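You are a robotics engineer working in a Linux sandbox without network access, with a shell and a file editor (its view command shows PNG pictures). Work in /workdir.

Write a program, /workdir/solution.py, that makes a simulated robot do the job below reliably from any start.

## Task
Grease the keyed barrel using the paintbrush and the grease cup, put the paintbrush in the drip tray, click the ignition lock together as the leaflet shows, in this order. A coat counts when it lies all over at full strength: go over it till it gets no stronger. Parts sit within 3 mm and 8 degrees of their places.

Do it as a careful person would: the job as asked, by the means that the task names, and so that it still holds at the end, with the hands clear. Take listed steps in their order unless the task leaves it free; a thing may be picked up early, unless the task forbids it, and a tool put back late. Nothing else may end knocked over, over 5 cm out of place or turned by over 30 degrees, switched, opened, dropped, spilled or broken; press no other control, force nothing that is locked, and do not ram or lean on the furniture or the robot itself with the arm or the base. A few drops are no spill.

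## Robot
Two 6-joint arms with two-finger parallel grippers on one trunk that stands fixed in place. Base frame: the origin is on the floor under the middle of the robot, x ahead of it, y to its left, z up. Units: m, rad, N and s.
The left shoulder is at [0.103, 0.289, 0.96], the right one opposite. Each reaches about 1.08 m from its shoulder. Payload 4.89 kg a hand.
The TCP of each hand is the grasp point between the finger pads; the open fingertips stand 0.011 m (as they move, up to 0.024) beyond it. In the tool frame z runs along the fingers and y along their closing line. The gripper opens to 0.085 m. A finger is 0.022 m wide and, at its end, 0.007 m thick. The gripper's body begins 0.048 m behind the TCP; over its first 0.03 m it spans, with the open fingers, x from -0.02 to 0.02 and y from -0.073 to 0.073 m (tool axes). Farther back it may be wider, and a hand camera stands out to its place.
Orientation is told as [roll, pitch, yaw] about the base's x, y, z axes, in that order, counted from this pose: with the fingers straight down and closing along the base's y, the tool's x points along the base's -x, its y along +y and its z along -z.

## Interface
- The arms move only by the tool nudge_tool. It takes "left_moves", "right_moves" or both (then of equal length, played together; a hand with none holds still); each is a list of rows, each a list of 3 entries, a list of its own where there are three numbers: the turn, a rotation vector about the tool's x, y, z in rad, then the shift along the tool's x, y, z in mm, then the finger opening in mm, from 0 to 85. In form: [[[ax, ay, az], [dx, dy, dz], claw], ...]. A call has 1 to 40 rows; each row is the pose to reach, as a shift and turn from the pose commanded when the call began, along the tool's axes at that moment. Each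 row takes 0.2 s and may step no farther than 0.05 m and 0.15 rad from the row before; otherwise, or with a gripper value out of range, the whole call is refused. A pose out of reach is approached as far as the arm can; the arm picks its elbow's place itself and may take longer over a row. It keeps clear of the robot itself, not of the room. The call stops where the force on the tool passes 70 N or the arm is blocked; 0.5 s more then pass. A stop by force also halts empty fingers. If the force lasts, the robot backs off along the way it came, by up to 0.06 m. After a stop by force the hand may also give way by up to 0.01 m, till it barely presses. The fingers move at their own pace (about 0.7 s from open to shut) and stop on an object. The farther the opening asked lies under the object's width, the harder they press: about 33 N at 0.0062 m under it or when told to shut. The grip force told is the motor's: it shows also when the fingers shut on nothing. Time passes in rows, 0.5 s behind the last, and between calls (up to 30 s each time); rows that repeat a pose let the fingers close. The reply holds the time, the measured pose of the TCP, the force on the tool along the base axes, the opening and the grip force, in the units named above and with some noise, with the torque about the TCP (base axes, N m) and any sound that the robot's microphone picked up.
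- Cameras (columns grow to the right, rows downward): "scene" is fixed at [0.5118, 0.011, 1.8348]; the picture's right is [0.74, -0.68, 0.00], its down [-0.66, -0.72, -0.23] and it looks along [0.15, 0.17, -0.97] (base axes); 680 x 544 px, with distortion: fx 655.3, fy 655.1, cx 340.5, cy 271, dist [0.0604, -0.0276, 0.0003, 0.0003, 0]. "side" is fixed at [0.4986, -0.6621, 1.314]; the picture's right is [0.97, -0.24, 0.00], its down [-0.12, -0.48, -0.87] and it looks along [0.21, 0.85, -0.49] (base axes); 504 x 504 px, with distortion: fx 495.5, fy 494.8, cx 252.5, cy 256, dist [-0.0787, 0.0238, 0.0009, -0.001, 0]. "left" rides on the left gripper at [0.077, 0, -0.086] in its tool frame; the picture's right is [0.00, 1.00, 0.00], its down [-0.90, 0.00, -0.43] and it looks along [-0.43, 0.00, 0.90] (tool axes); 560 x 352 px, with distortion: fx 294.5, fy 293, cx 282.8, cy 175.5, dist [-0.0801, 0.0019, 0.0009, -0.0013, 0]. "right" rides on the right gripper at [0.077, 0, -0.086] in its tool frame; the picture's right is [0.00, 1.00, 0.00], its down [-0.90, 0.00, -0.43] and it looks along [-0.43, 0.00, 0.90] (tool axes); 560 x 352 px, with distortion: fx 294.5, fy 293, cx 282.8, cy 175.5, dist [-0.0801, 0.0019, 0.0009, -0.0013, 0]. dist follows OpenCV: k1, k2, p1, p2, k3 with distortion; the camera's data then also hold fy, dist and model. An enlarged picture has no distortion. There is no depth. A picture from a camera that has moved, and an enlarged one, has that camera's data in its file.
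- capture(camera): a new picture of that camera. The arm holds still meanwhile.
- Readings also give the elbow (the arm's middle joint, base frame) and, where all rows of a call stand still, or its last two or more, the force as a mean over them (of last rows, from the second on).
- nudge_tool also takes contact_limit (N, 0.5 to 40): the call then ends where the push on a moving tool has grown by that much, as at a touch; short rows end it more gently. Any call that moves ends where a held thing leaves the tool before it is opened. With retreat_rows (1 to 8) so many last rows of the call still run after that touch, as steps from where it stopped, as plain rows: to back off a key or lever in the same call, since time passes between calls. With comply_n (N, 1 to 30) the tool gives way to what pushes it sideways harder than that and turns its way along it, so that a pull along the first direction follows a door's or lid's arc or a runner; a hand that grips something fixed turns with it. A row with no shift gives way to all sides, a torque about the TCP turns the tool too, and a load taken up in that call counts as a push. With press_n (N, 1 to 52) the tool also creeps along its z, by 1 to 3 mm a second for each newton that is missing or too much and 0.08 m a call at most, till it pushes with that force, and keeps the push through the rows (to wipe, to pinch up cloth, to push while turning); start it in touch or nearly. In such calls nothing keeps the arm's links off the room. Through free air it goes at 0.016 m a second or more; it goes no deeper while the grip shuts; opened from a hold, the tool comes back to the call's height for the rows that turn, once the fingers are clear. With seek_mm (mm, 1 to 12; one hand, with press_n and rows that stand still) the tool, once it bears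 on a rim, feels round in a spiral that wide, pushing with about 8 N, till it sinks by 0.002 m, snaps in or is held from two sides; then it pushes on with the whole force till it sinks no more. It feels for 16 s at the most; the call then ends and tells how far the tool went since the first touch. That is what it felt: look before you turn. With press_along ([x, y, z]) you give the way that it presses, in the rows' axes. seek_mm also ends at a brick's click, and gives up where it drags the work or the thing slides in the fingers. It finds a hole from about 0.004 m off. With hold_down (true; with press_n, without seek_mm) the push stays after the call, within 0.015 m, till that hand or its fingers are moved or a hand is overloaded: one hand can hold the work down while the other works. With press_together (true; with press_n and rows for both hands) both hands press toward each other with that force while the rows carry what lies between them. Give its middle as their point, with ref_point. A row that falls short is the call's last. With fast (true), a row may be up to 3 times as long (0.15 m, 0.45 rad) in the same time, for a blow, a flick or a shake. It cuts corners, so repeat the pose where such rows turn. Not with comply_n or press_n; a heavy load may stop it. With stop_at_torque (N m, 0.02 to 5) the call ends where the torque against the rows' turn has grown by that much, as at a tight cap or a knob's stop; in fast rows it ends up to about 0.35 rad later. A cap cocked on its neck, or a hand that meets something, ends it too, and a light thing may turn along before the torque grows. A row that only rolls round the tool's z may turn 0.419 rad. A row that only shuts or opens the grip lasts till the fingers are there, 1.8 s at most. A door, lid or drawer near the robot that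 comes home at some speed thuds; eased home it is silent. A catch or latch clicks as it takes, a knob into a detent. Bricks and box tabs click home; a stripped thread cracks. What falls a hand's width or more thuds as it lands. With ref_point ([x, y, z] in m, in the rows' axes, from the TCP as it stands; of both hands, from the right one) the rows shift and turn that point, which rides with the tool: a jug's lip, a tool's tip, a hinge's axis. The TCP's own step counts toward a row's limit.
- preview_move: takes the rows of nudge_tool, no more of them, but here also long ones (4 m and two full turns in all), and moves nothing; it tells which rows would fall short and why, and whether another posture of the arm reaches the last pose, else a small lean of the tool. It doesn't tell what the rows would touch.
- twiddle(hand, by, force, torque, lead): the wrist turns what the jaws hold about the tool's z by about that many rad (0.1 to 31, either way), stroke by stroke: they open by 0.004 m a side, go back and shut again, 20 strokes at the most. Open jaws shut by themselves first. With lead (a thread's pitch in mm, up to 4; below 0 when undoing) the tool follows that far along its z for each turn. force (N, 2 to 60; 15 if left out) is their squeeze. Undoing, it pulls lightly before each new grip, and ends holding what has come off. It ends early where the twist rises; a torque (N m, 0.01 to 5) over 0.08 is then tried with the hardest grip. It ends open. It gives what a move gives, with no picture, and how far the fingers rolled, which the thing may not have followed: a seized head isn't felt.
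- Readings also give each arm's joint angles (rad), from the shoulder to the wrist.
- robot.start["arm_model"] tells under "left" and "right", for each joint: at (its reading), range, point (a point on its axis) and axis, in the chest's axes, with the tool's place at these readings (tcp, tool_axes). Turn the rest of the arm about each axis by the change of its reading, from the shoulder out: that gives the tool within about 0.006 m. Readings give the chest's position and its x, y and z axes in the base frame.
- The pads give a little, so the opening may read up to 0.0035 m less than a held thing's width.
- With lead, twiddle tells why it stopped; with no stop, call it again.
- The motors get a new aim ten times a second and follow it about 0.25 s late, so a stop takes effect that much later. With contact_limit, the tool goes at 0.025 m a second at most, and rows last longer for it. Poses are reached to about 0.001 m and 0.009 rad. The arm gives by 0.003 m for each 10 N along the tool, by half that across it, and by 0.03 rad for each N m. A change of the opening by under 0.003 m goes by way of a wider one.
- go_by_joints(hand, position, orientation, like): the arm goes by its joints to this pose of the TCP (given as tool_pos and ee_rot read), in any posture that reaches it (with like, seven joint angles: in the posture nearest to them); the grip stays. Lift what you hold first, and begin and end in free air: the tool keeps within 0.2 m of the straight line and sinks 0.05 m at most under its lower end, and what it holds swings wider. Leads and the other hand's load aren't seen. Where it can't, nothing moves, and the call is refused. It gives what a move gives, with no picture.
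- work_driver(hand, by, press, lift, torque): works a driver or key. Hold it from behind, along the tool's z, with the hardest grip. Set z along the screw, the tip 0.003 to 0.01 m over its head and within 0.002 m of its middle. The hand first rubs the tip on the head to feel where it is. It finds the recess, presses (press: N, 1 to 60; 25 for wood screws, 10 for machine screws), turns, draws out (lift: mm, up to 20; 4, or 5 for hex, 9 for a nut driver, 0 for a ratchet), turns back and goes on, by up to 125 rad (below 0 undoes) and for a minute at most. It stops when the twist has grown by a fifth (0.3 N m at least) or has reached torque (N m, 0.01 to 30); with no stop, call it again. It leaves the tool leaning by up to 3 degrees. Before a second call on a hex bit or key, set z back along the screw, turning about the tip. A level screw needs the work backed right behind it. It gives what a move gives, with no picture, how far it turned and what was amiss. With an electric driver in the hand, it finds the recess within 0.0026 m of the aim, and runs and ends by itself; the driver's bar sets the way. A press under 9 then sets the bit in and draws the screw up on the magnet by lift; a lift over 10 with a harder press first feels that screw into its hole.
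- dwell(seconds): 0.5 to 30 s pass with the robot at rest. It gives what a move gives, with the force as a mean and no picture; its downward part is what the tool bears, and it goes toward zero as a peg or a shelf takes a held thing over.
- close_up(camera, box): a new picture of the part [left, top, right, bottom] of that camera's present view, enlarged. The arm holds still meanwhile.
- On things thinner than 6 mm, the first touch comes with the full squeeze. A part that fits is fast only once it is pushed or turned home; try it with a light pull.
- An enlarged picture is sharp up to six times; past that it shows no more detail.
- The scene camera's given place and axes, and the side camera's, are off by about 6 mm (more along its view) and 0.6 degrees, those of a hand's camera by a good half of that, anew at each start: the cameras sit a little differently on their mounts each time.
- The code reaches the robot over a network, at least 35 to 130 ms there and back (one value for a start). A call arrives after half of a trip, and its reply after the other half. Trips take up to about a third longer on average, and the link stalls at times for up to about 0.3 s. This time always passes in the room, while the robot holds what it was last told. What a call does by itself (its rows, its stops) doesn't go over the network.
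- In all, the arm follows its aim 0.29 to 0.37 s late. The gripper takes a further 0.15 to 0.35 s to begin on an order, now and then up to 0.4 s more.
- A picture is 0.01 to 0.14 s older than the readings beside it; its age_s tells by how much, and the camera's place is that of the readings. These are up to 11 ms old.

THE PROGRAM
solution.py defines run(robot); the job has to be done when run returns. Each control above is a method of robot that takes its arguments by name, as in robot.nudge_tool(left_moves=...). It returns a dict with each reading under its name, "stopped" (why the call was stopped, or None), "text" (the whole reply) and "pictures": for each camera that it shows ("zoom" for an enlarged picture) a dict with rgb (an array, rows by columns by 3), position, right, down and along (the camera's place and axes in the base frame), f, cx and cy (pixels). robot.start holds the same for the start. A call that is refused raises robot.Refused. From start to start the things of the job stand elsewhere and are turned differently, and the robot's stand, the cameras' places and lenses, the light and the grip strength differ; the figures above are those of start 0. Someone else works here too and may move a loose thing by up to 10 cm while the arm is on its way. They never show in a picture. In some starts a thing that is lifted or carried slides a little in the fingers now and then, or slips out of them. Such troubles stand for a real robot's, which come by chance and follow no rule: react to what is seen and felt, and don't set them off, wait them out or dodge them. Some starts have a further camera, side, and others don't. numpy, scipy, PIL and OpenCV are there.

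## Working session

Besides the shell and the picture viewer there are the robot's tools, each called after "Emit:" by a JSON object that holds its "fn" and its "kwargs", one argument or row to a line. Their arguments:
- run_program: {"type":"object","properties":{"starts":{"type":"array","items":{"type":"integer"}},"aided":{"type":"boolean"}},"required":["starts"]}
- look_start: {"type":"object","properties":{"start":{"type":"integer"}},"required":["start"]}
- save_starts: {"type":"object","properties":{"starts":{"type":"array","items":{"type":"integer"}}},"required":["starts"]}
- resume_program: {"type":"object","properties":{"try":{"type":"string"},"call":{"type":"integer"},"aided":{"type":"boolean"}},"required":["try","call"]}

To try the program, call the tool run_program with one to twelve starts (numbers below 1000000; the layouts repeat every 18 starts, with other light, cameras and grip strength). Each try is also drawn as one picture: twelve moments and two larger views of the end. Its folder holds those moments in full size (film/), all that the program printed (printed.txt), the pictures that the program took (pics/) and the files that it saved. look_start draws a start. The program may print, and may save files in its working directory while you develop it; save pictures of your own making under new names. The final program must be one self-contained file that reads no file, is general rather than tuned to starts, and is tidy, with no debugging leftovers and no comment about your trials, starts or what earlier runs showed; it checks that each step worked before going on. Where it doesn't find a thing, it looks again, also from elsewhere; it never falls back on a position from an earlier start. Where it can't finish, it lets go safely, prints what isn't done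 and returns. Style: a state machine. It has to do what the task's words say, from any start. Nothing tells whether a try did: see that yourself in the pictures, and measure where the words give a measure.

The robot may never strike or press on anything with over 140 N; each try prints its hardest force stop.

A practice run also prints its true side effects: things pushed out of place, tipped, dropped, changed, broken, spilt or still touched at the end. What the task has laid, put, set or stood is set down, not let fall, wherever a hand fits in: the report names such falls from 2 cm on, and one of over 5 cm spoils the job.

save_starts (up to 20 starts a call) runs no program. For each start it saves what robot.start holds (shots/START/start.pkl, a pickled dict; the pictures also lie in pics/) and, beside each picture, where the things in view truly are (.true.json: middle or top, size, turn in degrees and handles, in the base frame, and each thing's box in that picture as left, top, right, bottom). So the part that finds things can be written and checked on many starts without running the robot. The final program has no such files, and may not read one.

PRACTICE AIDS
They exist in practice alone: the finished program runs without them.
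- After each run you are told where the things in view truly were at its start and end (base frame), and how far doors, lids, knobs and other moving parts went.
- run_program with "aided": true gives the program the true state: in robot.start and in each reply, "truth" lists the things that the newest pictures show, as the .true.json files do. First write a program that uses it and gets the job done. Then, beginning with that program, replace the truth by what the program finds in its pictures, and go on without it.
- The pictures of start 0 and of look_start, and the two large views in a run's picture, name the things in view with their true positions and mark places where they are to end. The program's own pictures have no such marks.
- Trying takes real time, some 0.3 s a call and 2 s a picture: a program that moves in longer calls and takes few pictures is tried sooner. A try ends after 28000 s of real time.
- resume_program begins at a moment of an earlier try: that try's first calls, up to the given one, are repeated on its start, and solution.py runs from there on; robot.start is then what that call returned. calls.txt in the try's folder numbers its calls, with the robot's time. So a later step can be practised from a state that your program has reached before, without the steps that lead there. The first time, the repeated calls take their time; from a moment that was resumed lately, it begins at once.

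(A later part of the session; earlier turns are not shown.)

View /workdir/tmp/o.jpg

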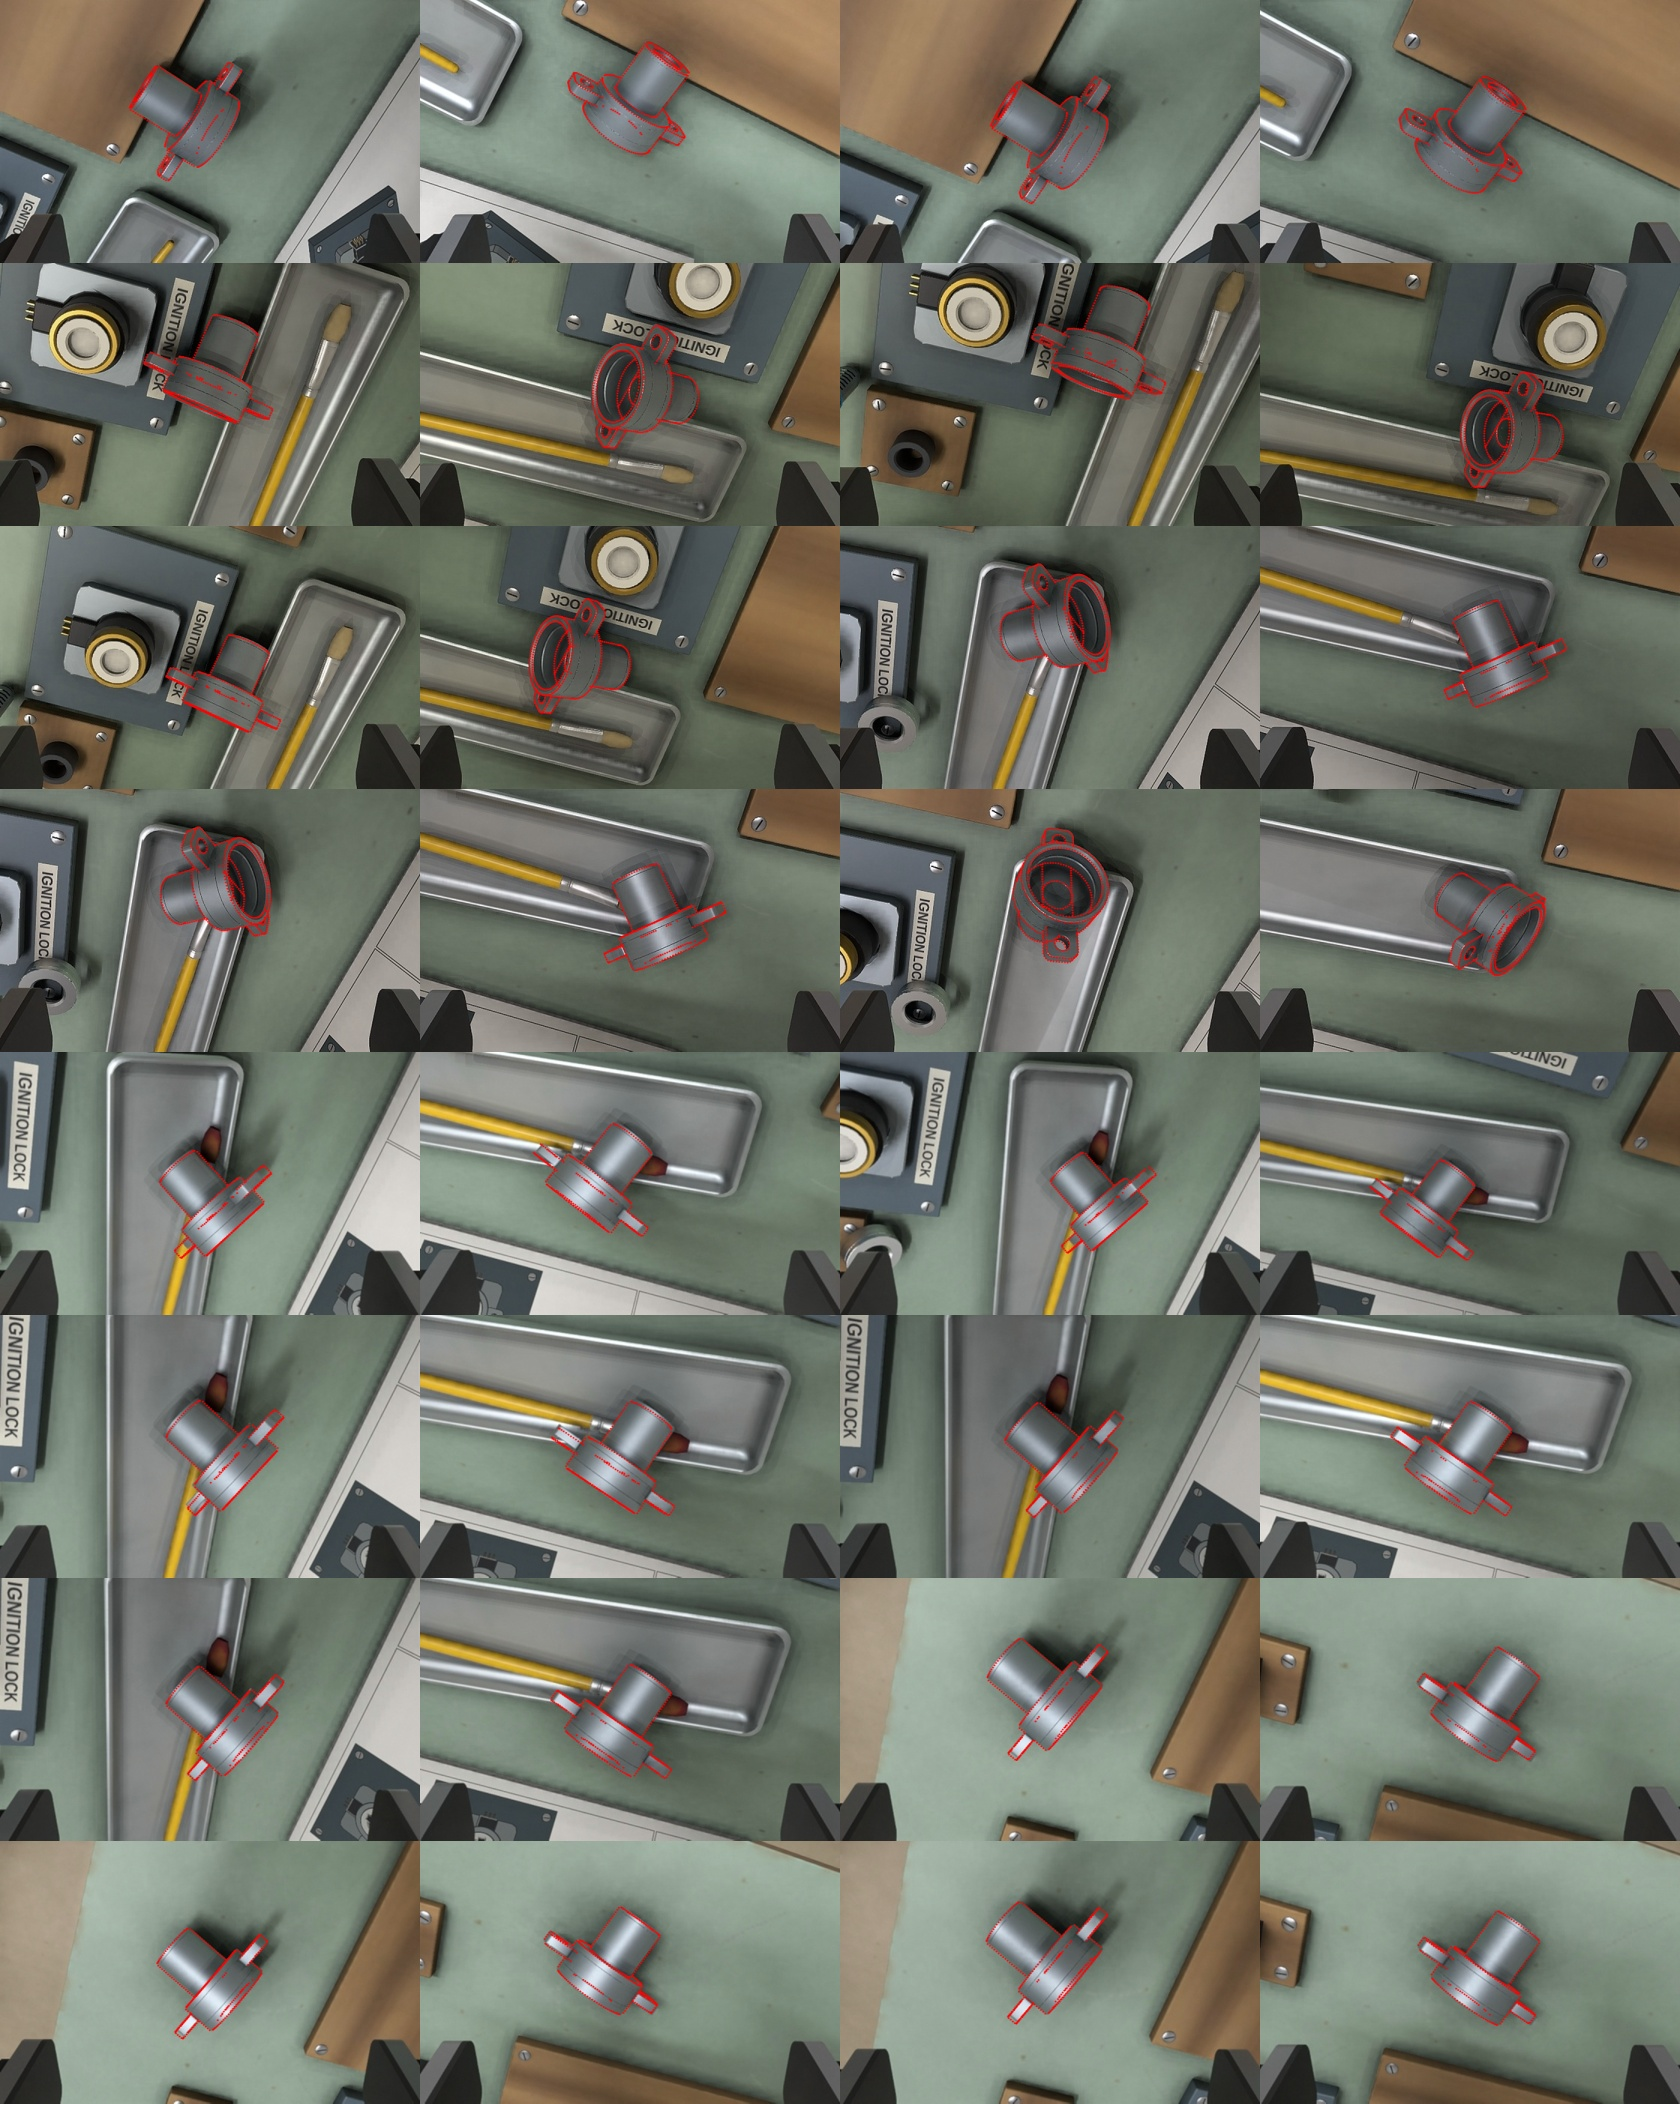

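```bash
cd /workdir; wc -l src/*; ls data runs | head -100; cat tools/build.sh
```

```text
   106 src/00_head.py
   208 src/10_arm.py
   140 src/20_shapes.py
   204 src/30_models.py
   307 src/40_vision.py
    71 src/45_rig.py
   182 src/50_bench.py
   236 src/55_plan.py
    60 src/60_pilot.py
   278 src/65_eyes.py
   183 src/70_hands.py
   153 src/75_painter.py
   128 src/80_job.py
  2256 total
data:
cal0.pkl
cal1.pkl
cal10.pkl
cal11.pkl
cal12.pkl
cal13.pkl
cal14.pkl
cal15.pkl
cal16.pkl
cal17.pkl
cal2.pkl
cal3.pkl
cal4.pkl
cal5.pkl
cal6.pkl
cal7.pkl
cal8.pkl
cal9.pkl
cases.pkl
close0.pkl
close1.pkl
close10.pkl
close11.pkl
close12.pkl
close13.pkl
close14.pkl
close15.pkl
close16.pkl
close17.pkl
close2.pkl
close3.pkl
close4.pkl
close5.pkl
close6.pkl
close7.pkl
close8.pkl
close9.pkl
d0.pkl
d1.pkl
d10.pkl
d11.pkl
d12.pkl
d13.pkl
d14.pkl
d15.pkl
d16.pkl
d17.pkl
d2.pkl
d3.pkl
d4.pkl
d5.pkl
d6.pkl
d7.pkl
d8.pkl
d9.pkl
hand.pkl
hard.pkl
ins.pkl
mosaics.pkl
r24
r25
r26
r27
r28
r29
r30
r31
r32
scan0.pkl
scan1.pkl
scan10.pkl
scan11.pkl
scan12.pkl
scan13.pkl
scan14.pkl
scan15.pkl
scan16.pkl
scan17.pkl
scan2.pkl
scan3.pkl
scan4.pkl
scan5.pkl
scan6.pkl
scan7.pkl
scan8.pkl
scan9.pkl
side16.pkl
src_r25
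src_r27
src_r28
src_r29
src_r30
src_r31
src_r32

runs:
002_start0
003_start0
004_start0
#!/bin/bash
cd /workdir; cat src/*.py "$@" > solution.py; python3 -m pyflakes solution.py 2>/dev/null; python3 -c "compile(open('solution.py').read(),'s','exec')"
```

```bash
cd /workdir; cat src/00_head.py src/10_arm.py src/60_pilot.py
```

```text
"""Grease the keyed barrel, lay the brush in the drip tray, click the ignition lock together.

Lengths are in mm, angles in rad, and poses are 4 x 4 matrices in the base frame.
"""
import itertools
import math
import re
from contextlib import suppress
from copy import copy
from dataclasses import dataclass
from enum import Enum, auto
from functools import cached_property, lru_cache, reduce

import cv2
import numpy as np
from scipy.linalg import block_diag
from scipy.spatial.transform import Rotation

DEG = np.pi / 180
UP = np.array([0.0, 0.0, 1.0])


class Trouble(Exception):
    """A step did not work out."""


# ---------------------------------------------------------------- geometry

def unit(v):
    v = np.asarray(v, float)
    return v / np.sqrt((v * v).sum(axis=-1, keepdims=True) + 1e-24)


def norm(v):
    return math.hypot(*v)


def cross(a, b):
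    return np.array([a[1] * b[2] - a[2] * b[1], a[2] * b[0] - a[0] * b[2], a[0] * b[1] - a[1] * b[0]])


def wrap(angle):
    return (angle + np.pi) % (2 * np.pi) - np.pi


def turn(vector):
    return cv2.Rodrigues(np.asarray(vector, float))[0]


def turn_vector(R):
    return Rotation.from_matrix(R[:3, :3]).as_rotvec()


def spin(angle):
    return turn(UP * angle)


def swing(a, b):
    """The shortest rotation that takes direction a to direction b."""
    return turn(unit(cross(a, b)) * angle_between(a, b))


def angle_between(a, b):
    return math.atan2(norm(cross(a, b)), np.dot(a, b))


def level(angle):
    return np.array([math.cos(angle), math.sin(angle), 0.0])


def bearing(v):
    return math.atan2(v[1], v[0])


def frame(position=(0, 0, 0), R=np.eye(3)):
    T = np.eye(4)
    T[:3, :3], T[:3, 3] = R, position
    return T


def inverse(T):
    return frame(-T[:3, :3].T @ T[:3, 3], T[:3, :3].T)


def carry(T, points):
    return np.asarray(points, float) @ T[:3, :3].T + T[:3, 3]


def shifted(T, offset):
    return frame(T[:3, 3] + offset, T[:3, :3])


def nudged(T, step):
    """T turned about its own origin by step[3:] and shifted by step[:3]."""
    return frame(T[:3, 3] + step[:3], turn(step[3:]) @ T[:3, :3])


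def difference(T, start):
    """The step that nudges start onto T."""
    return np.r_[T[:3, 3] - start[:3, 3], turn_vector(T[:3, :3] @ start[:3, :3].T)]


def stiffness(shift, tilt, yaw, height=None):
    """The prior of a pose that is known to within these spreads."""
    return np.diag(np.array([shift, shift, height or shift, tilt, tilt, yaw], float) ** -2.0)

# ---------------------------------------------------------------- arms

FINGERS_DOWN = np.diag([-1.0, 1.0, -1.0])
ROLL_RANGE = 166 * DEG
REACH_SPARE = 9.0
WIDE = 85.0
GIVE = np.array([0.15, 0.15, 0.3])      # mm for each newton along the tool's axes


def tip_length(opening):
    """How far the fingertips stand beyond the TCP."""
    return np.interp(opening, [0, 15, 30, 50, 68, 85], [24.0, 24.1, 23.5, 20.9, 16.9, 10.9])


def hand_axes(yaw, lean=0.0, towards=0.0):
    """Fingers down at this yaw, then swung by lean so that they point towards a bearing."""
    return turn(level(towards - np.pi / 2) * lean) @ spin(yaw) @ FINGERS_DOWN


@dataclass
class Load:
    """What a hand holds, where it sits in the tool's frame, and how it is held."""
    thing: "Thing"
    seat: np.ndarray
    grip: "Grip"

    def __post_init__(self):
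        self.as_grasped = self.seat

    @property
    def swung(self):
        return angle_between(self.as_grasped[:3, 2], self.seat[:3, 2])


class Arm:
    """One arm: its readings, its reach and its moves."""

    def __init__(self, rig, side):
        self.rig, self.side = rig, side
        model = rig.robot.start["arm_model"][side]
        joints = 1000 * np.array(model["point"])
        across = np.array(model["axis"][1])
        self.shoulder = joints[0] + 1000 * np.array(rig.readings["chest position"])
        self.offset = float((joints[6] - joints[0]) @ across)
        flat = joints - np.outer(joints @ across, across)
        self.span = norm(flat[3] - flat[1]) + norm(flat[4] - flat[3])
        wrist = joints[5] + across * ((joints[6] - joints[5]) @ across)
        self.wrist_link = abs(float((joints[6] - joints[5]) @ model["axis"][5]))
        self.hand_length = float((1000 * np.array(model["tcp"]) - wrist) @ model["tool_axes"][2])
        self.outward = np.sign(self.shoulder[1])
        self.rest = frame(self.shoulder + (340, 140 * self.outward, 60), hand_axes(20 * DEG * self.outward))
        self.aim, self.jaw, self.load = self.pose, min(WIDE, self.opening), None
        self.clicked = False

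    def reading(self, name):
        return np.array(self.rig.readings[f"{self.side}_{name}"], float)

    @property
    def pose(self):
        axes = Rotation.from_euler("xyz", self.reading("ee_rot")).as_matrix() @ FINGERS_DOWN
        return frame(1000 * self.reading("tool_pos"), axes)

    @property
    def opening(self):
        return 1000 * float(self.reading("gripper_width"))

    @property
    def carried(self):
        return self.pose @ self.load.seat

    def wrist(self, T):
        """For a hand pose: the middle of the wrist, the link that leads to it, and the bearing of the arm."""
        middle = T[:3, 3] - self.hand_length * T[:3, 2]
        out = middle - self.shoulder
        heading = bearing(out) - math.asin(max(-1.0, min(1.0, self.offset / norm(out[:2]))))
        return middle, unit(cross(T[:3, 2], level(heading + np.pi / 2))), heading

    def joints(self, T):
        """The middles of the three wrist joints."""
        middle, link, heading = self.wrist(T)
        second = middle - self.wrist_link * link
        return np.array([middle, second, second - self.offset * level(heading + np.pi / 2)])

    def spare(self, T):
        """How much reach is left at a hand pose."""
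        stretch = norm(self.joints(T)[2] - self.shoulder)
        return min(self.span - stretch, stretch - 220)

    def roll(self, T):
        link = self.wrist(T)[1]
        return math.atan2(-T[:3, 1] @ link, -T[:3, 0] @ link)

    def reaches(self, T):
        return self.spare(T) > REACH_SPARE and abs(self.roll(T)) < ROLL_RANGE

    def heading(self, point):
        return self.wrist(frame(point, FINGERS_DOWN))[2]

    def balls(self, T):
        """Middles and radii of balls that cover the hand, its load, the wrist and the forearm at a hand pose."""
        joints = self.joints(T)
        forearm = joints[2] + np.outer((90, 180), unit(self.shoulder + 300 * UP - joints[2]))
        middles = [carry(T, [(0, 0, -5), (0, 0, -65), (80, 0, -100), (0, 0, -150)]), joints, forearm]
        radii = [40, 72, 30, 48, 55, 55, 60, 60, 60]
        if self.load:
            middles.append(carry(T @ self.load.seat, np.outer(np.linspace(0, self.load.thing.shape.high[2], 6), UP)))
            radii += [10] * 6
        return np.vstack(middles), np.array(radii)

    def room(self, T, other):
        """About how far this arm, at a hand pose, stays from the other arm as that stands."""
        (own, own_radii), (others, other_radii) = self.balls(T), other.balls(other.aim)
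        return float((np.linalg.norm(own[:, None] - others, axis=2) - own_radii[:, None] - other_radii).min())

    def split(self, T):
        """Position, lean vector and a yaw that is unwrapped as the wrist can take it."""
        lean = swing(-UP, T[:3, 2])
        yaw, near = bearing(-(lean.T @ T[:3, 0])), self.wrist(T)[2] + self.roll(T)
        return np.r_[T[:3, 3], turn_vector(lean), near + wrap(yaw - near)]

    @staticmethod
    def join(v):
        return frame(v[:3], turn(v[3:6]) @ spin(v[6]) @ FINGERS_DOWN)

    def steps(self, way, step, swivel=0.14):
        """Poses, a step or a swivel apart, from the present aim through the poses of the way."""
        poses, last = [], self.split(self.aim)
        for goal in map(self.split, way):
            change = goal - last
            count = max(1, math.ceil(max(norm(change[:3]) / step, (norm(change[3:6]) + abs(change[6])) / swivel)))
            poses += [self.join(last + change * k / count) for k in range(1, count + 1)]
            last = goal
        return poses

    def drawn_in(self, T):
        """The pose drawn towards the shoulder as far as the reach needs."""
        for _ in range(30):
            if self.spare(T) > REACH_SPARE / 2:
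                break
            T = shifted(T, -4 * level(bearing(T[:3, 3] - self.shoulder)))
        return T

    def send(self, poses, **options):
        """Runs the poses as the rows of one call, listens for a click, and tells why it was stopped, if it was."""
        local = [inverse(self.aim) @ T for T in poses]
        rows = [[turn_vector(T).tolist(), T[:3, 3].tolist(), float(self.jaw)] for T in local]
        reply = self.rig.call("nudge_tool", **{self.side + "_moves": rows}, **options)
        self.aim = self.pose
        self.clicked |= bool(re.search(r"heard:.*(snap|click)", reply["text"]))
        self.rig.check_loads()
        return reply["stopped"]

    def astray(self, T):
        """How far the hand is from a pose, with a hundredth of a radian counted as a millimetre."""
        error = difference(self.pose, T)
        return max(norm(error[:3]), 100 * norm(error[3:]))

    def play(self, poses, **options):
        """Runs through the poses. Tells whether a touch ended that; any other hitch is a Trouble."""
        for first in range(0, len(poses), 40):
            batch = poses[first:first + 40]
            stopped, goal = self.send(batch, **options), batch[-1]
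            if not stopped and self.astray(goal) > 3:
                stopped = self.send([self.aim]) or self.send(self.steps([goal], 25.0), **options)
            if stopped and "contact_limit" in options:
                return True
            if stopped or self.astray(goal) > 8:
                raise Trouble(f"the {self.side} arm did not arrive: {stopped or 'it fell short'}")
            if self.astray(goal) < 3:
                self.aim = nudged(goal, 0.25 * difference(self.pose, goal))
        return False

    def move(self, *way, step=45.0, **options):
        return self.play(self.steps(way, step), **options)

    def feel(self, goal, limit, step=2.0):
        """Creeps towards the goal; tells whether it touched something on the way."""
        return self.move(goal, step=step, contact_limit=limit)

    def press(self, way, force, rows=5, **options):
        self.send([self.aim] * rows, press_n=force, press_along=(way @ self.aim[:3, :3]).tolist(), **options)

    def ease(self):
        """Backs off till the hand barely presses."""
        for _ in range(3):
            force, axes = self.reading("ft_force"), self.aim[:3, :3]
            if norm(force) < 3:
                break
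            self.send([shifted(self.aim, axes @ (GIVE * (force @ axes)))] * 3)

    def settle(self, goal):
        """Small corrections till the measured pose is near the goal."""
        for _ in range(2):
            error = difference(goal, self.pose)
            if norm(error[:3]) < 0.7:
                break
            self.move(nudged(self.aim, 0.7 * error))

    def set_jaw(self, opening):
        """Opens or shuts the fingers and waits till they are at rest."""
        self.jaw = opening
        self.play([self.aim])
        for _ in range(3):
            last = self.opening
            self.play([self.aim])
            if abs(self.opening - last) < 0.6:
                break

# ---------------------------------------------------------------- moving about

class Pilot:
    """Takes the hands from place to place over the things on the bench."""

    def __init__(self, rig, bench):
        self.rig, self.bench = rig, bench

    @staticmethod
    def outline(arm):
        """Points of the hand and of what it holds, in the tool's frame."""
        load = arm.load
        hand = hand_shape(load.grip.width if load else arm.jaw).samples[::2, :3]
        return np.vstack([hand, carry(load.seat, load.thing.points)]) if load else hand

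    def clearance(self, arm, poses):
        points, obstacles = self.outline(arm), self.bench.obstacles()
        return min(gaps(arm_points(arm, pose, points), obstacles).min() for pose in poses)

    def route(self, arm, goal):
        """Up, across and down to the goal, no higher than the things on the way make it."""
        points = self.outline(arm)

        def over(height, step):
            floor = self.bench.nest[2, 3] + height
            return [arm.drawn_in(shifted(pose, UP * max(0, floor - carry(pose, points)[:, 2].min())))
                    for pose in [arm.aim] + arm.steps([goal], step, step / 320)]

        heights = range(40 if arm.load else 80, 161, 20)
        way = over(max(heights, key=lambda h: min(self.clearance(arm, over(h, 25)), FAR - 1) - h / 100), 44)
        return [way[0], *way, way[-1], goal, goal]

    def spread(self, arm, jaw):
        """Has an empty hand open so far on its next move, and lifts it first if it has no room for that."""
        cramped = gaps(carry(arm.aim, hand_shape(jaw).samples[:, :3]), self.bench.obstacles()).min() < 6
        if cramped and jaw > arm.jaw:
            arm.move(arm.drawn_in(shifted(arm.aim, 45 * UP)))
        arm.jaw = jaw

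    def go(self, arm, goal, jaw=None):
        """Moves a hand to the goal, once the other one is out of the way."""
        if jaw is not None and arm.load is None:
            self.spread(arm, jaw)
        way, other = self.route(arm, goal), self.rig.other(arm)
        if min(arm.room(pose, other) for pose in way) < (0 if other.load else 25):
            self.make_way(other)
        arm.move(*way, step=49.0)

    def make_way(self, arm):
        """Takes an empty hand to its rest, and a loaded one low over the bench to its own side."""
        if arm.load:
            here, there = carry(arm.carried, arm.load.thing.shape.middle), self.bench.at(-110, 260 * arm.outward, 110)
            swung = spin(arm.heading(there) - arm.heading(here))
            goal = frame(there + swung @ (arm.aim[:3, 3] - here), swung @ arm.aim[:3, :3])
        else:
            self.spread(arm, WIDE)
            goal = arm.rest
        if norm(arm.aim[:3, 3] - goal[:3, 3]) > 10:
            arm.move(*self.route(arm, goal), step=49.0)
```

```bash
cd /workdir; cat src/20_shapes.py src/30_models.py
```

```text
# ---------------------------------------------------------------- shapes

def line_samples(a, b, pitch):
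    """Points and tangents along a straight edge."""
    a, b = np.asarray(a, float), np.asarray(b, float)
    count = int(round(norm(b - a) / pitch))
    return np.hstack([a + np.outer(np.arange(count) + 0.5, b - a) / max(count, 1), np.tile(unit(b - a), (count, 1))])


def arc_samples(centre, radius, first, sweep, pitch):
    """Points and tangents along a level arc."""
    count = int(round(radius * sweep / pitch))
    angles = first + sweep * (np.arange(count) + 0.5) / max(count, 1)
    c, s = np.cos(angles), np.sin(angles)
    return np.c_[centre + radius * np.c_[c, s, 0 * c], -s, c, 0 * c]


@dataclass
class Round:
    """An upright cylinder, or a cone if it has another radius at its top."""
    radius: float
    low: float
    high: float
    top: float = None
    at: tuple = (0.0, 0.0)

    def radius_at(self, z):
        if self.top is None:
            return self.radius
        return self.radius + (self.top - self.radius) * np.clip((z - self.low) / (self.high - self.low), 0, 1)

    def bounds(self):
        r = max(self.radius, self.top or 0)
        return [self.at[0] - r, self.at[1] - r, self.low], [self.at[0] + r, self.at[1] + r, self.high]

    def distance(self, p):
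        across = np.sqrt((p[0] - self.at[0]) ** 2 + (p[1] - self.at[1]) ** 2) - self.radius_at(p[2])
        return np.maximum(across, np.maximum(self.low - p[2], p[2] - self.high))

    def edges(self, pitch):
        return np.vstack([arc_samples([*self.at, z], self.radius_at(z), 0, 2 * np.pi, pitch)
                          for z in {self.low, self.high}])

    def flanks(self, eye, pitch):
        """The two lines at which the wall turns away from the eye."""
        foot = np.array([*self.at, 0.0])
        half = np.arccos(self.radius / max(self.radius, norm((eye - foot)[:2])))
        ways = [level(bearing(eye - foot) + sign * half) for sign in (1, -1)]
        ends = [[foot + self.radius_at(z) * way + z * UP for z in (self.low, self.high)] for way in ways]
        return np.vstack([line_samples(a, b, pitch) for a, b in ends])


class Block:
    """A box between pairs of x, y and z; its corners are rounded about the given axis."""

    def __init__(self, x, y, z, rounded=0.5, axis=2):
        self.limits, self.rounded = np.transpose([x, y, z]).astype(float), rounded
        self.order = np.roll([0, 1, 2], 2 - axis)
        self.back = np.r_[np.argsort(self.order), np.argsort(self.order) + 3]
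        (x0, y0, self.low), (x1, y1, self.high) = self.limits[:, self.order] + np.outer([1, -1], [rounded, rounded, 0])
        self.corners = np.array([(x1, y1, 0), (x0, y1, 0), (x0, y0, 0), (x1, y0, 0)])

    def bounds(self):
        return self.limits

    def distance(self, p):
        low, high = self.limits.tolist()
        a, b, c = (np.maximum(low[k] - p[k], p[k] - high[k]) for k in self.order)
        corner = np.sqrt(np.maximum(a + self.rounded, 0) ** 2 + np.maximum(b + self.rounded, 0) ** 2)
        return np.maximum(np.where(corner > 0, corner - self.rounded, np.maximum(a, b)), c)

    def edges(self, pitch):
        samples = []
        for z, k in itertools.product({self.low, self.high}, range(4)):
            out, corner = self.rounded * level(k * np.pi / 2), self.corners[k] + z * UP
            samples += [line_samples(self.corners[k - 1] + z * UP + out, corner + out, pitch),
                        arc_samples(corner, self.rounded, k * np.pi / 2, np.pi / 2, pitch)]
        return np.vstack(samples)[:, self.back]

    def flanks(self, eye, pitch):
        """The two corners at which the wall turns away from the eye."""
        sight, samples = bearing(eye[self.order] - self.corners.mean(axis=0)), []
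        for side in (sight + np.pi / 2, sight - np.pi / 2):
            foot = self.corners[int(side // (np.pi / 2)) % 4] + self.rounded * level(side)
            samples.append(line_samples(foot + self.low * UP, foot + self.high * UP, pitch))
        return np.vstack(samples)[:, self.back]


class Shape:
    """A body made of solids less hollows, with marks drawn on it."""
    SIGHT = np.geomspace(1.0, 70.0, 22)[:, None, None]

    def __init__(self, solids, hollows=(), marks=(), pitch=1.3):
        self.solids, self.hollows, self.marks, self.pitch = solids, hollows, marks, pitch
        samples = np.vstack([piece.edges(pitch) for piece in (*solids, *hollows)])
        self.samples = np.vstack([samples[self.on_corner(samples)]] + [m.edges(pitch) for m in marks])
        corners = np.vstack([piece.bounds() for piece in solids])
        self.low, self.high = corners.min(axis=0), corners.max(axis=0)
        self.middle, self.radius = (self.low + self.high) / 2, norm(self.high - self.low) / 2

    @cached_property
    def body(self):
        """Points spread through the inside."""
        axes = (np.arange(a + 0.4, b, 1.5 * self.pitch) for a, b in zip(self.low, self.high))
        grid = np.stack(np.meshgrid(*axes), axis=-1).reshape(-1, 3)
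        return grid[self.distance(grid) < 0]

    @cached_property
    def skin(self):
        """Points on the edges and along the walls."""
        walls = [piece.flanks(1e4 * level(angle), 4 * self.pitch)
                 for piece in self.solids for angle in np.arange(4) * np.pi / 4]
        return np.vstack([self.samples] + walls)[:, :3]

    def distance(self, points):
        """About how far the points lie outside the body."""
        p = np.ascontiguousarray(np.moveaxis(points, -1, 0), np.float32)
        outside = reduce(np.minimum, (piece.distance(p) for piece in self.solids))
        return reduce(np.maximum, (-piece.distance(p) for piece in self.hollows), outside)

    def on_corner(self, samples):
        first = unit(np.cross(samples[:, 3:], np.where(abs(samples[:, 5:]) > 0.5, level(0), UP)))
        second = np.cross(samples[:, 3:], first)
        angles = (np.arange(16) + 0.5)[:, None, None] * np.pi / 8
        around = samples[:, :3] + 0.3 * (np.cos(angles) * first + np.sin(angles) * second)
        return ~np.isin(np.sum(self.distance(around) < 0, axis=0), (0, 8, 16))

    def hides(self, points, eye, flare=0.0):
        """Whether the lines of sight, which flare by this angle, run into the body."""
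        return (self.distance(points + self.SIGHT * unit(eye - points)) - flare * self.SIGHT[..., 0]).min(axis=0) < -0.2

    def outline(self, eye):
        """Points and tangents of the edges that show from this place in the body's frame."""
        samples = np.vstack([self.samples] + [piece.flanks(eye, self.pitch) for piece in self.solids])
        sight = unit(eye - samples[:, :3])
        broadside = np.abs(np.sum(sight * samples[:, 3:], axis=1)) < 0.95
        samples = samples[broadside & ~self.hides(samples[:, :3], eye)]
        return samples[:, :3], samples[:, 3:]


# ---------------------------------------------------------------- the things of the job

def screws(x, y, z, middle=(0, 0)):
    return [Round(3.6, z, z, at=(middle[0] + a * x, middle[1] + b * y)) for a in (1, -1) for b in (1, -1)]


BENCH_HEIGHT = 740.0

# The fixtures, in the frame of the nest: its origin lies on the bench under the pocket.
SOCKET_AT = (-20.0, -88.7)
NEST = Shape([Block((-46.4, 46.5), (-52.5, 52.5), (0.6, 9.7), 2), Block((-27.2, 25.5), (-25.4, 25.4), (9.7, 18), 5)],
             [Round(16.9, 9.7, 18), Block((-27.2, 0), (-8, 8), (9.7, 18))],
             [Block((31, 40.3), (-31.5, 31.5), (10.3, 10.3))] + screws(39.5, 46, 10.4), pitch=2.0)
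SOCKET = Shape([Block((-48, 8), (-116.2, -61.0), (0, 8), 2), Round(10.6, 8, 21, at=SOCKET_AT)],
               [Round(6.9, 8, 21, at=SOCKET_AT)], screws(21.5, 21.5, 8.3, SOCKET_AT))
BOARDS = Shape([Block((-80, 68), (70, 237), (0, 8), 2), Block((50, 300), (268, 430), (0, 8), 2),
                Block((-144.5, -105), (-150, 18), (0, 8), 2),
                Block((-137, -113), (-8.5, 0.5), (8, 28), 2), Block((-137, -113), (-134, -125), (8, 28), 2)],
               [Block((-132.5, -117.5), (-150, 15), (20.7, 50))],
               screws(67.5, 77, 8.3, (-6, 154)) + screws(13.5, 77.5, 8.3, (-125, -66)), pitch=2.5)
FIXTURES = (NEST, SOCKET, BOARDS)
STATION = Shape(*([piece for shape in FIXTURES for piece in getattr(shape, kind)]
                  for kind in ("solids", "hollows", "marks")), pitch=3.0)

BRUSH_ON_REST = frame((-125, 42, 25), turn([90 * DEG, 0, 0]))

# What the hands keep clear of besides: the bench, the leaflet behind the work and the next station's kit.
TABLE = Shape([Block((-215, 400), (-900, 900), (-30, 0))], pitch=100)
LEAFLET = Shape([Block((0, 600), (-260, 250), (-100, 0))], pitch=100)
LEAFLET_SLOPE = frame((-4, 0, 0), turn([0, -58 * DEG, 0]))
NEXT_STATION = Shape([Block((75, 300), (295, 600), (0, 24)), Block((225, 400), (270, 600), (0, 85))], pitch=100)

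# The loose things, each standing on the origin, turned as it is to end.
BASE = Shape([Round(16.2, 0.5, 24), Block((-27.3, -14), (-6.8, 6.8), (1.5, 11.6)),
              Block((-31, -27), (-4, 4), (4.5, 8.5))],
             [Round(11.5, 14, 23), Round(11.5, 23, 24, top=12.5)])
ROTOR = Shape([Round(9.8, 0, 1.9, top=11), Round(11, 1.9, 18)], [Round(6.5, 14, 17), Round(6.5, 17, 18, top=7.5)],
              [Round(11, 5, 5)])
RING = Shape([Round(14, 0, 8)], [Round(11.5, 0, 7.2), Round(11.5, 7.2, 8, top=12.3)])
HOUSING = Shape([Round(19.6, 0, 16.8), Round(12.2, 16.8, 41.6), Block((-7, 7), (-32.4, 32.4), (7.8, 12.8), 3.8)],
                [Round(16.8, 0, 13), Round(7.1, 13, 40), Round(7.1, 40, 41.6, top=8.2),
                 Round(3.2, 7.8, 12.8, at=(0, 26)), Round(3.2, 7.8, 12.8, at=(0, -26))])
CAP = Shape([Round(15.1, 0, 11)], [Round(12.6, 0, 8), Round(8.1, 8, 9.8), Round(8.1, 9.8, 11, top=9.3)])
BARREL = Shape([Block((-1.6, 1.6), (-3.5, 3.5), (0, 2.5)), Round(5.6, 2.5, 3.8), Round(4.7, 3.8, 5), Round(6.5, 5, 29.6),
                Round(7.4, 29.6, 32.3), Round(7.1, 32.3, 33.7), Block((-4.5, 4.5), (-1, 1), (33.7, 37)),
                Block((-11.1, 11.1), (-2.9, 2.9), (37, 58.8), 5.5, axis=1)])
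CUP = Shape([Round(42, 0, 52, top=44.3)], [Round(42, 38, 80, top=45.9)], [Round(43.3, 52, 52)], pitch=2.5)
TRAY = Shape([Block((-29, 29), (-149, 149), (2, 14), 10)], [Block((-26, 26), (-146, 146), (4, 40), 8)],
             [Block((-26, 26), (-146, 146), (14, 14), 8)], pitch=3.0)
BRUSH = Shape([Round(2.6, 0, 18, top=4.6), Round(3.9, 18, 48), Round(4.4, 48, 261, top=2.4)], pitch=2.0)


@lru_cache(maxsize=None)
def hand_shape(opening):
    """The gripper with its camera, in the tool's frame."""
    tip, solids = tip_length(opening), []
    for side, (width, inner, outer, back, front) in itertools.product((1, -1), (
            (11, 0, 7, 37, 0), (7.5, 7, 14, 40, 6.5), (14, 1, 32, 56, 39), (14, 1, 42, 72, 56))):
        across = sorted(side * (opening / 2 + np.array([inner, outer])))
        solids.append(Block((-width, width), across, (tip - back, tip - front), 2, axis=1))
    solids += [Block((-20, 20), (-70, 70), (-95, -52), 12, axis=0), Round(38, -200, -100),
               Block((-55, -31), (-18, 18), (-122, -82)), Block((62, 98), (-16, 16), (-126, -82), 12, axis=1)]
    return Shape(solids, pitch=3.5)


UPRIGHT, LYING, INVERTED = 0.0, 90 * DEG, 180 * DEG
ASLANT = DEG * np.array([55, 120, 152])


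@dataclass(eq=False)
class Grip:
    """A way to hold a thing: across a width, between two heights, at one of some yaws unless it is round there."""
    width: float
    low: float
    high: float
    yaws: np.ndarray = None
    cost: float = 0.0
    roll: float = 0.08          # how far the thing may be turned about the line of the fingers
    play: float = 8.0           # how much wider than the width the fingers come and go

    @property
    def span(self):
        return self.width + self.play

    def yaws_on(self, pose):
        """The yaws to try on a thing at this pose; if any will do, among them those that have the fingers level."""
        return ANY_YAW + bearing(pose[2, :3]) if self.yaws is None else self.yaws


@dataclass(eq=False)
class Thing:
    """A loose thing: how it looks and is held, and where it is believed to be."""
    name: str
    shape: Shape
    colour: tuple               # its tint against that of the bench
    spread: tuple
    period: float = 0.0         # the yaw after which it looks the same; 0 if it is round
    step: float = 20 * DEG      # how far apart the yaws are that a search tries
    usual: tuple = (UPRIGHT,)   # the tilts at which it mostly rests
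    rare: tuple = ()
    sure: float = 0.55          # a close look that scores more than this leaves no doubt
    faintest: float = 0.1       # the least score that it has in the overview where it is
    warm_at: float = None       # a height at which it is redder than as far from its other end
    grips: tuple = ()
    seat: float = None          # the height of its foot in the finished lock
    mate: int = None            # which of the parts guides it there, if not the nest
    thumbs: float = None        # if it clicks home: the opening at which the fingertips can press on its top
    wobble: float = 0.25        # how far it may be tilted against a guess
    clicked: bool = False
    pose: np.ndarray = None
    score: float = 0.0          # that of the sighting which gave the pose
    last_seen: np.ndarray = None    # its pose before it was lost
    letdowns: tuple = ()        # the places at which a hand has gone for it and not got it

    @property
    def middle(self):
        return carry(self.pose, self.shape.middle)

    @property
    def points(self):
        return self.shape.skin

    @property
    def snaps(self):
        return self.thumbs is not None

    def lose(self):
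        self.last_seen, self.pose = self.pose, None

    def trust(self, seen):
        """A sighting's score, less something for each letdown at that place."""
        return seen.score - 0.1 * sum(norm(carry(seen.pose, self.shape.middle) - place) < 12 for place in self.letdowns)

    def attitudes(self, tilts, roll, slack):
        """The turns that it may have at these tilts: a roll apart about its axis, and with its ends a slack apart."""
        for tilt in tilts:
            count = max(1, round(2 * np.pi * self.shape.radius * math.sin(tilt) / slack))
            yaws = np.arange(0, max(self.period - DEG, DEG), self.step if count == 1 else roll)
            for heading, yaw in itertools.product(np.arange(count) * 2 * np.pi / count, yaws):
                yield turn(level(heading) * tilt) @ spin(heading + yaw)

    def variants(self, pose):
        """The turns that are near that of a pose, with either end first."""
        step, across = 6 / self.shape.radius, unit(cross(pose[:3, 2], UP))
        pitches = step * np.arange(-int(0.45 / step), int(0.45 / step) + 1)
        yaws = np.arange(0, max(self.period - DEG, DEG), 30 * DEG)
        for pitch, slew, end, yaw in itertools.product(pitches, (-step, 0, step), (0, np.pi), yaws):
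            yield turn(pitch * across + slew * UP) @ pose[:3, :3] @ turn([end, 0, 0]) @ spin(yaw)

    def placed(self, middle, attitude):
        return frame(middle - attitude @ self.shape.middle, attitude)

    def right_way_round(self, pose, views):
        """The pose, turned end for end if the thing's colours say so."""
        def warmth(height):
            found = []
            for view in views:
                facing = bearing(carry(inverse(pose), view.eye)) + np.linspace(-1, 1, 9)
                points = [self.shape.high[0] * level(angle) + (height + rise) * UP
                          for angle in facing for rise in (-1, 0, 1)]
                found.append(tint(view.colours(carry(pose, points))) @ (0, 1, -1))
            return np.mean(found)

        length = self.shape.high[2]
        if self.warm_at is not None and warmth(length - self.warm_at) > warmth(self.warm_at) + 0.03:
            return pose @ frame(length * UP, turn([np.pi, 0, 0]))
        return pose


ANY_YAW = np.arange(0, 360, 15) * DEG
FACETS = np.arange(11.25, 360, 22.5) * DEG
KEY_FLATS = Grip(6.4, 38, 58, np.array([0, 180]) * DEG, roll=0.008)
KEY_EDGES = Grip(22.6, 42, 53, np.array([90, 270]) * DEG, cost=1.0)
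BARREL_SIDES = Grip(13.6, 10, 28, cost=1.0, play=17.0)
HANDLE = Grip(8.0, 83, 110, roll=0.008)
HANDLE_MIDDLE = Grip(7.6, 110, 160, roll=0.008)


def lock_parts():
    """The parts in the order of the leaflet."""
    return [
        Thing("switch base", BASE, (-1.15, 0.1, 0.13), (0.5, 0.09, 0.12), 360 * DEG,
              rare=(LYING, INVERTED), grips=(Grip(32.4, 1, 24, FACETS),), seat=10),
        Thing("contact rotor", ROTOR, (0.2, 0.13, 0.06), (0.4, 0.06, 0.06), usual=(UPRIGHT, LYING),
              rare=(INVERTED,), sure=0.6, warm_at=3.5, grips=(Grip(22, 2, 18),), seat=24, mate=0),
        Thing("detent ring", RING, (-0.3, 0.3, -0.65), (0.5, 0.17, 0.45),
              rare=(LYING, INVERTED), sure=0.66, grips=(Grip(28, 0, 8),), seat=34, mate=1),
        Thing("ignition housing", HOUSING, (-0.3, 0.06, 0.12), (0.9, 0.05, 0.06), 180 * DEG, sure=0.52,
              rare=(LYING, INVERTED), grips=(Grip(24.4, 17, 41.5, FACETS), Grip(39.2, 0, 16.5, FACETS, cost=1.5)),
              seat=29, mate=0, thumbs=14),
        Thing("face cap", CAP, (-0.1, 0.12, 0.06), (0.8, 0.06, 0.06),
              rare=(LYING, INVERTED), sure=0.62, grips=(Grip(30.2, 0, 11),), seat=63, mate=3, thumbs=18),
        Thing("keyed barrel", BARREL, (-0.85, 0.07, 0.1), (0.5, 0.08, 0.1), 180 * DEG,
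              usual=(UPRIGHT, LYING), sure=0.45, grips=(KEY_FLATS, KEY_EDGES, BARREL_SIDES), seat=39, mate=3, thumbs=0)]


def grease_kit():
    """The cup, the tray and the brush."""
    return [
        Thing("grease cup", CUP, (-0.75, 0.22, -0.65), (0.6, 0.25, 0.5), faintest=0.4, wobble=0.002),
        Thing("drip tray", TRAY, (-0.05, 0.09, 0.1), (0.6, 0.06, 0.07), 180 * DEG, 3 * DEG, faintest=0.4, wobble=0.002),
        Thing("paintbrush", BRUSH, (-0.1, 0.33, -1.1), (0.5, 0.2, 0.7), usual=(LYING,), sure=0.6,
              faintest=0.25, warm_at=226, grips=(HANDLE,), wobble=0.015)]
```

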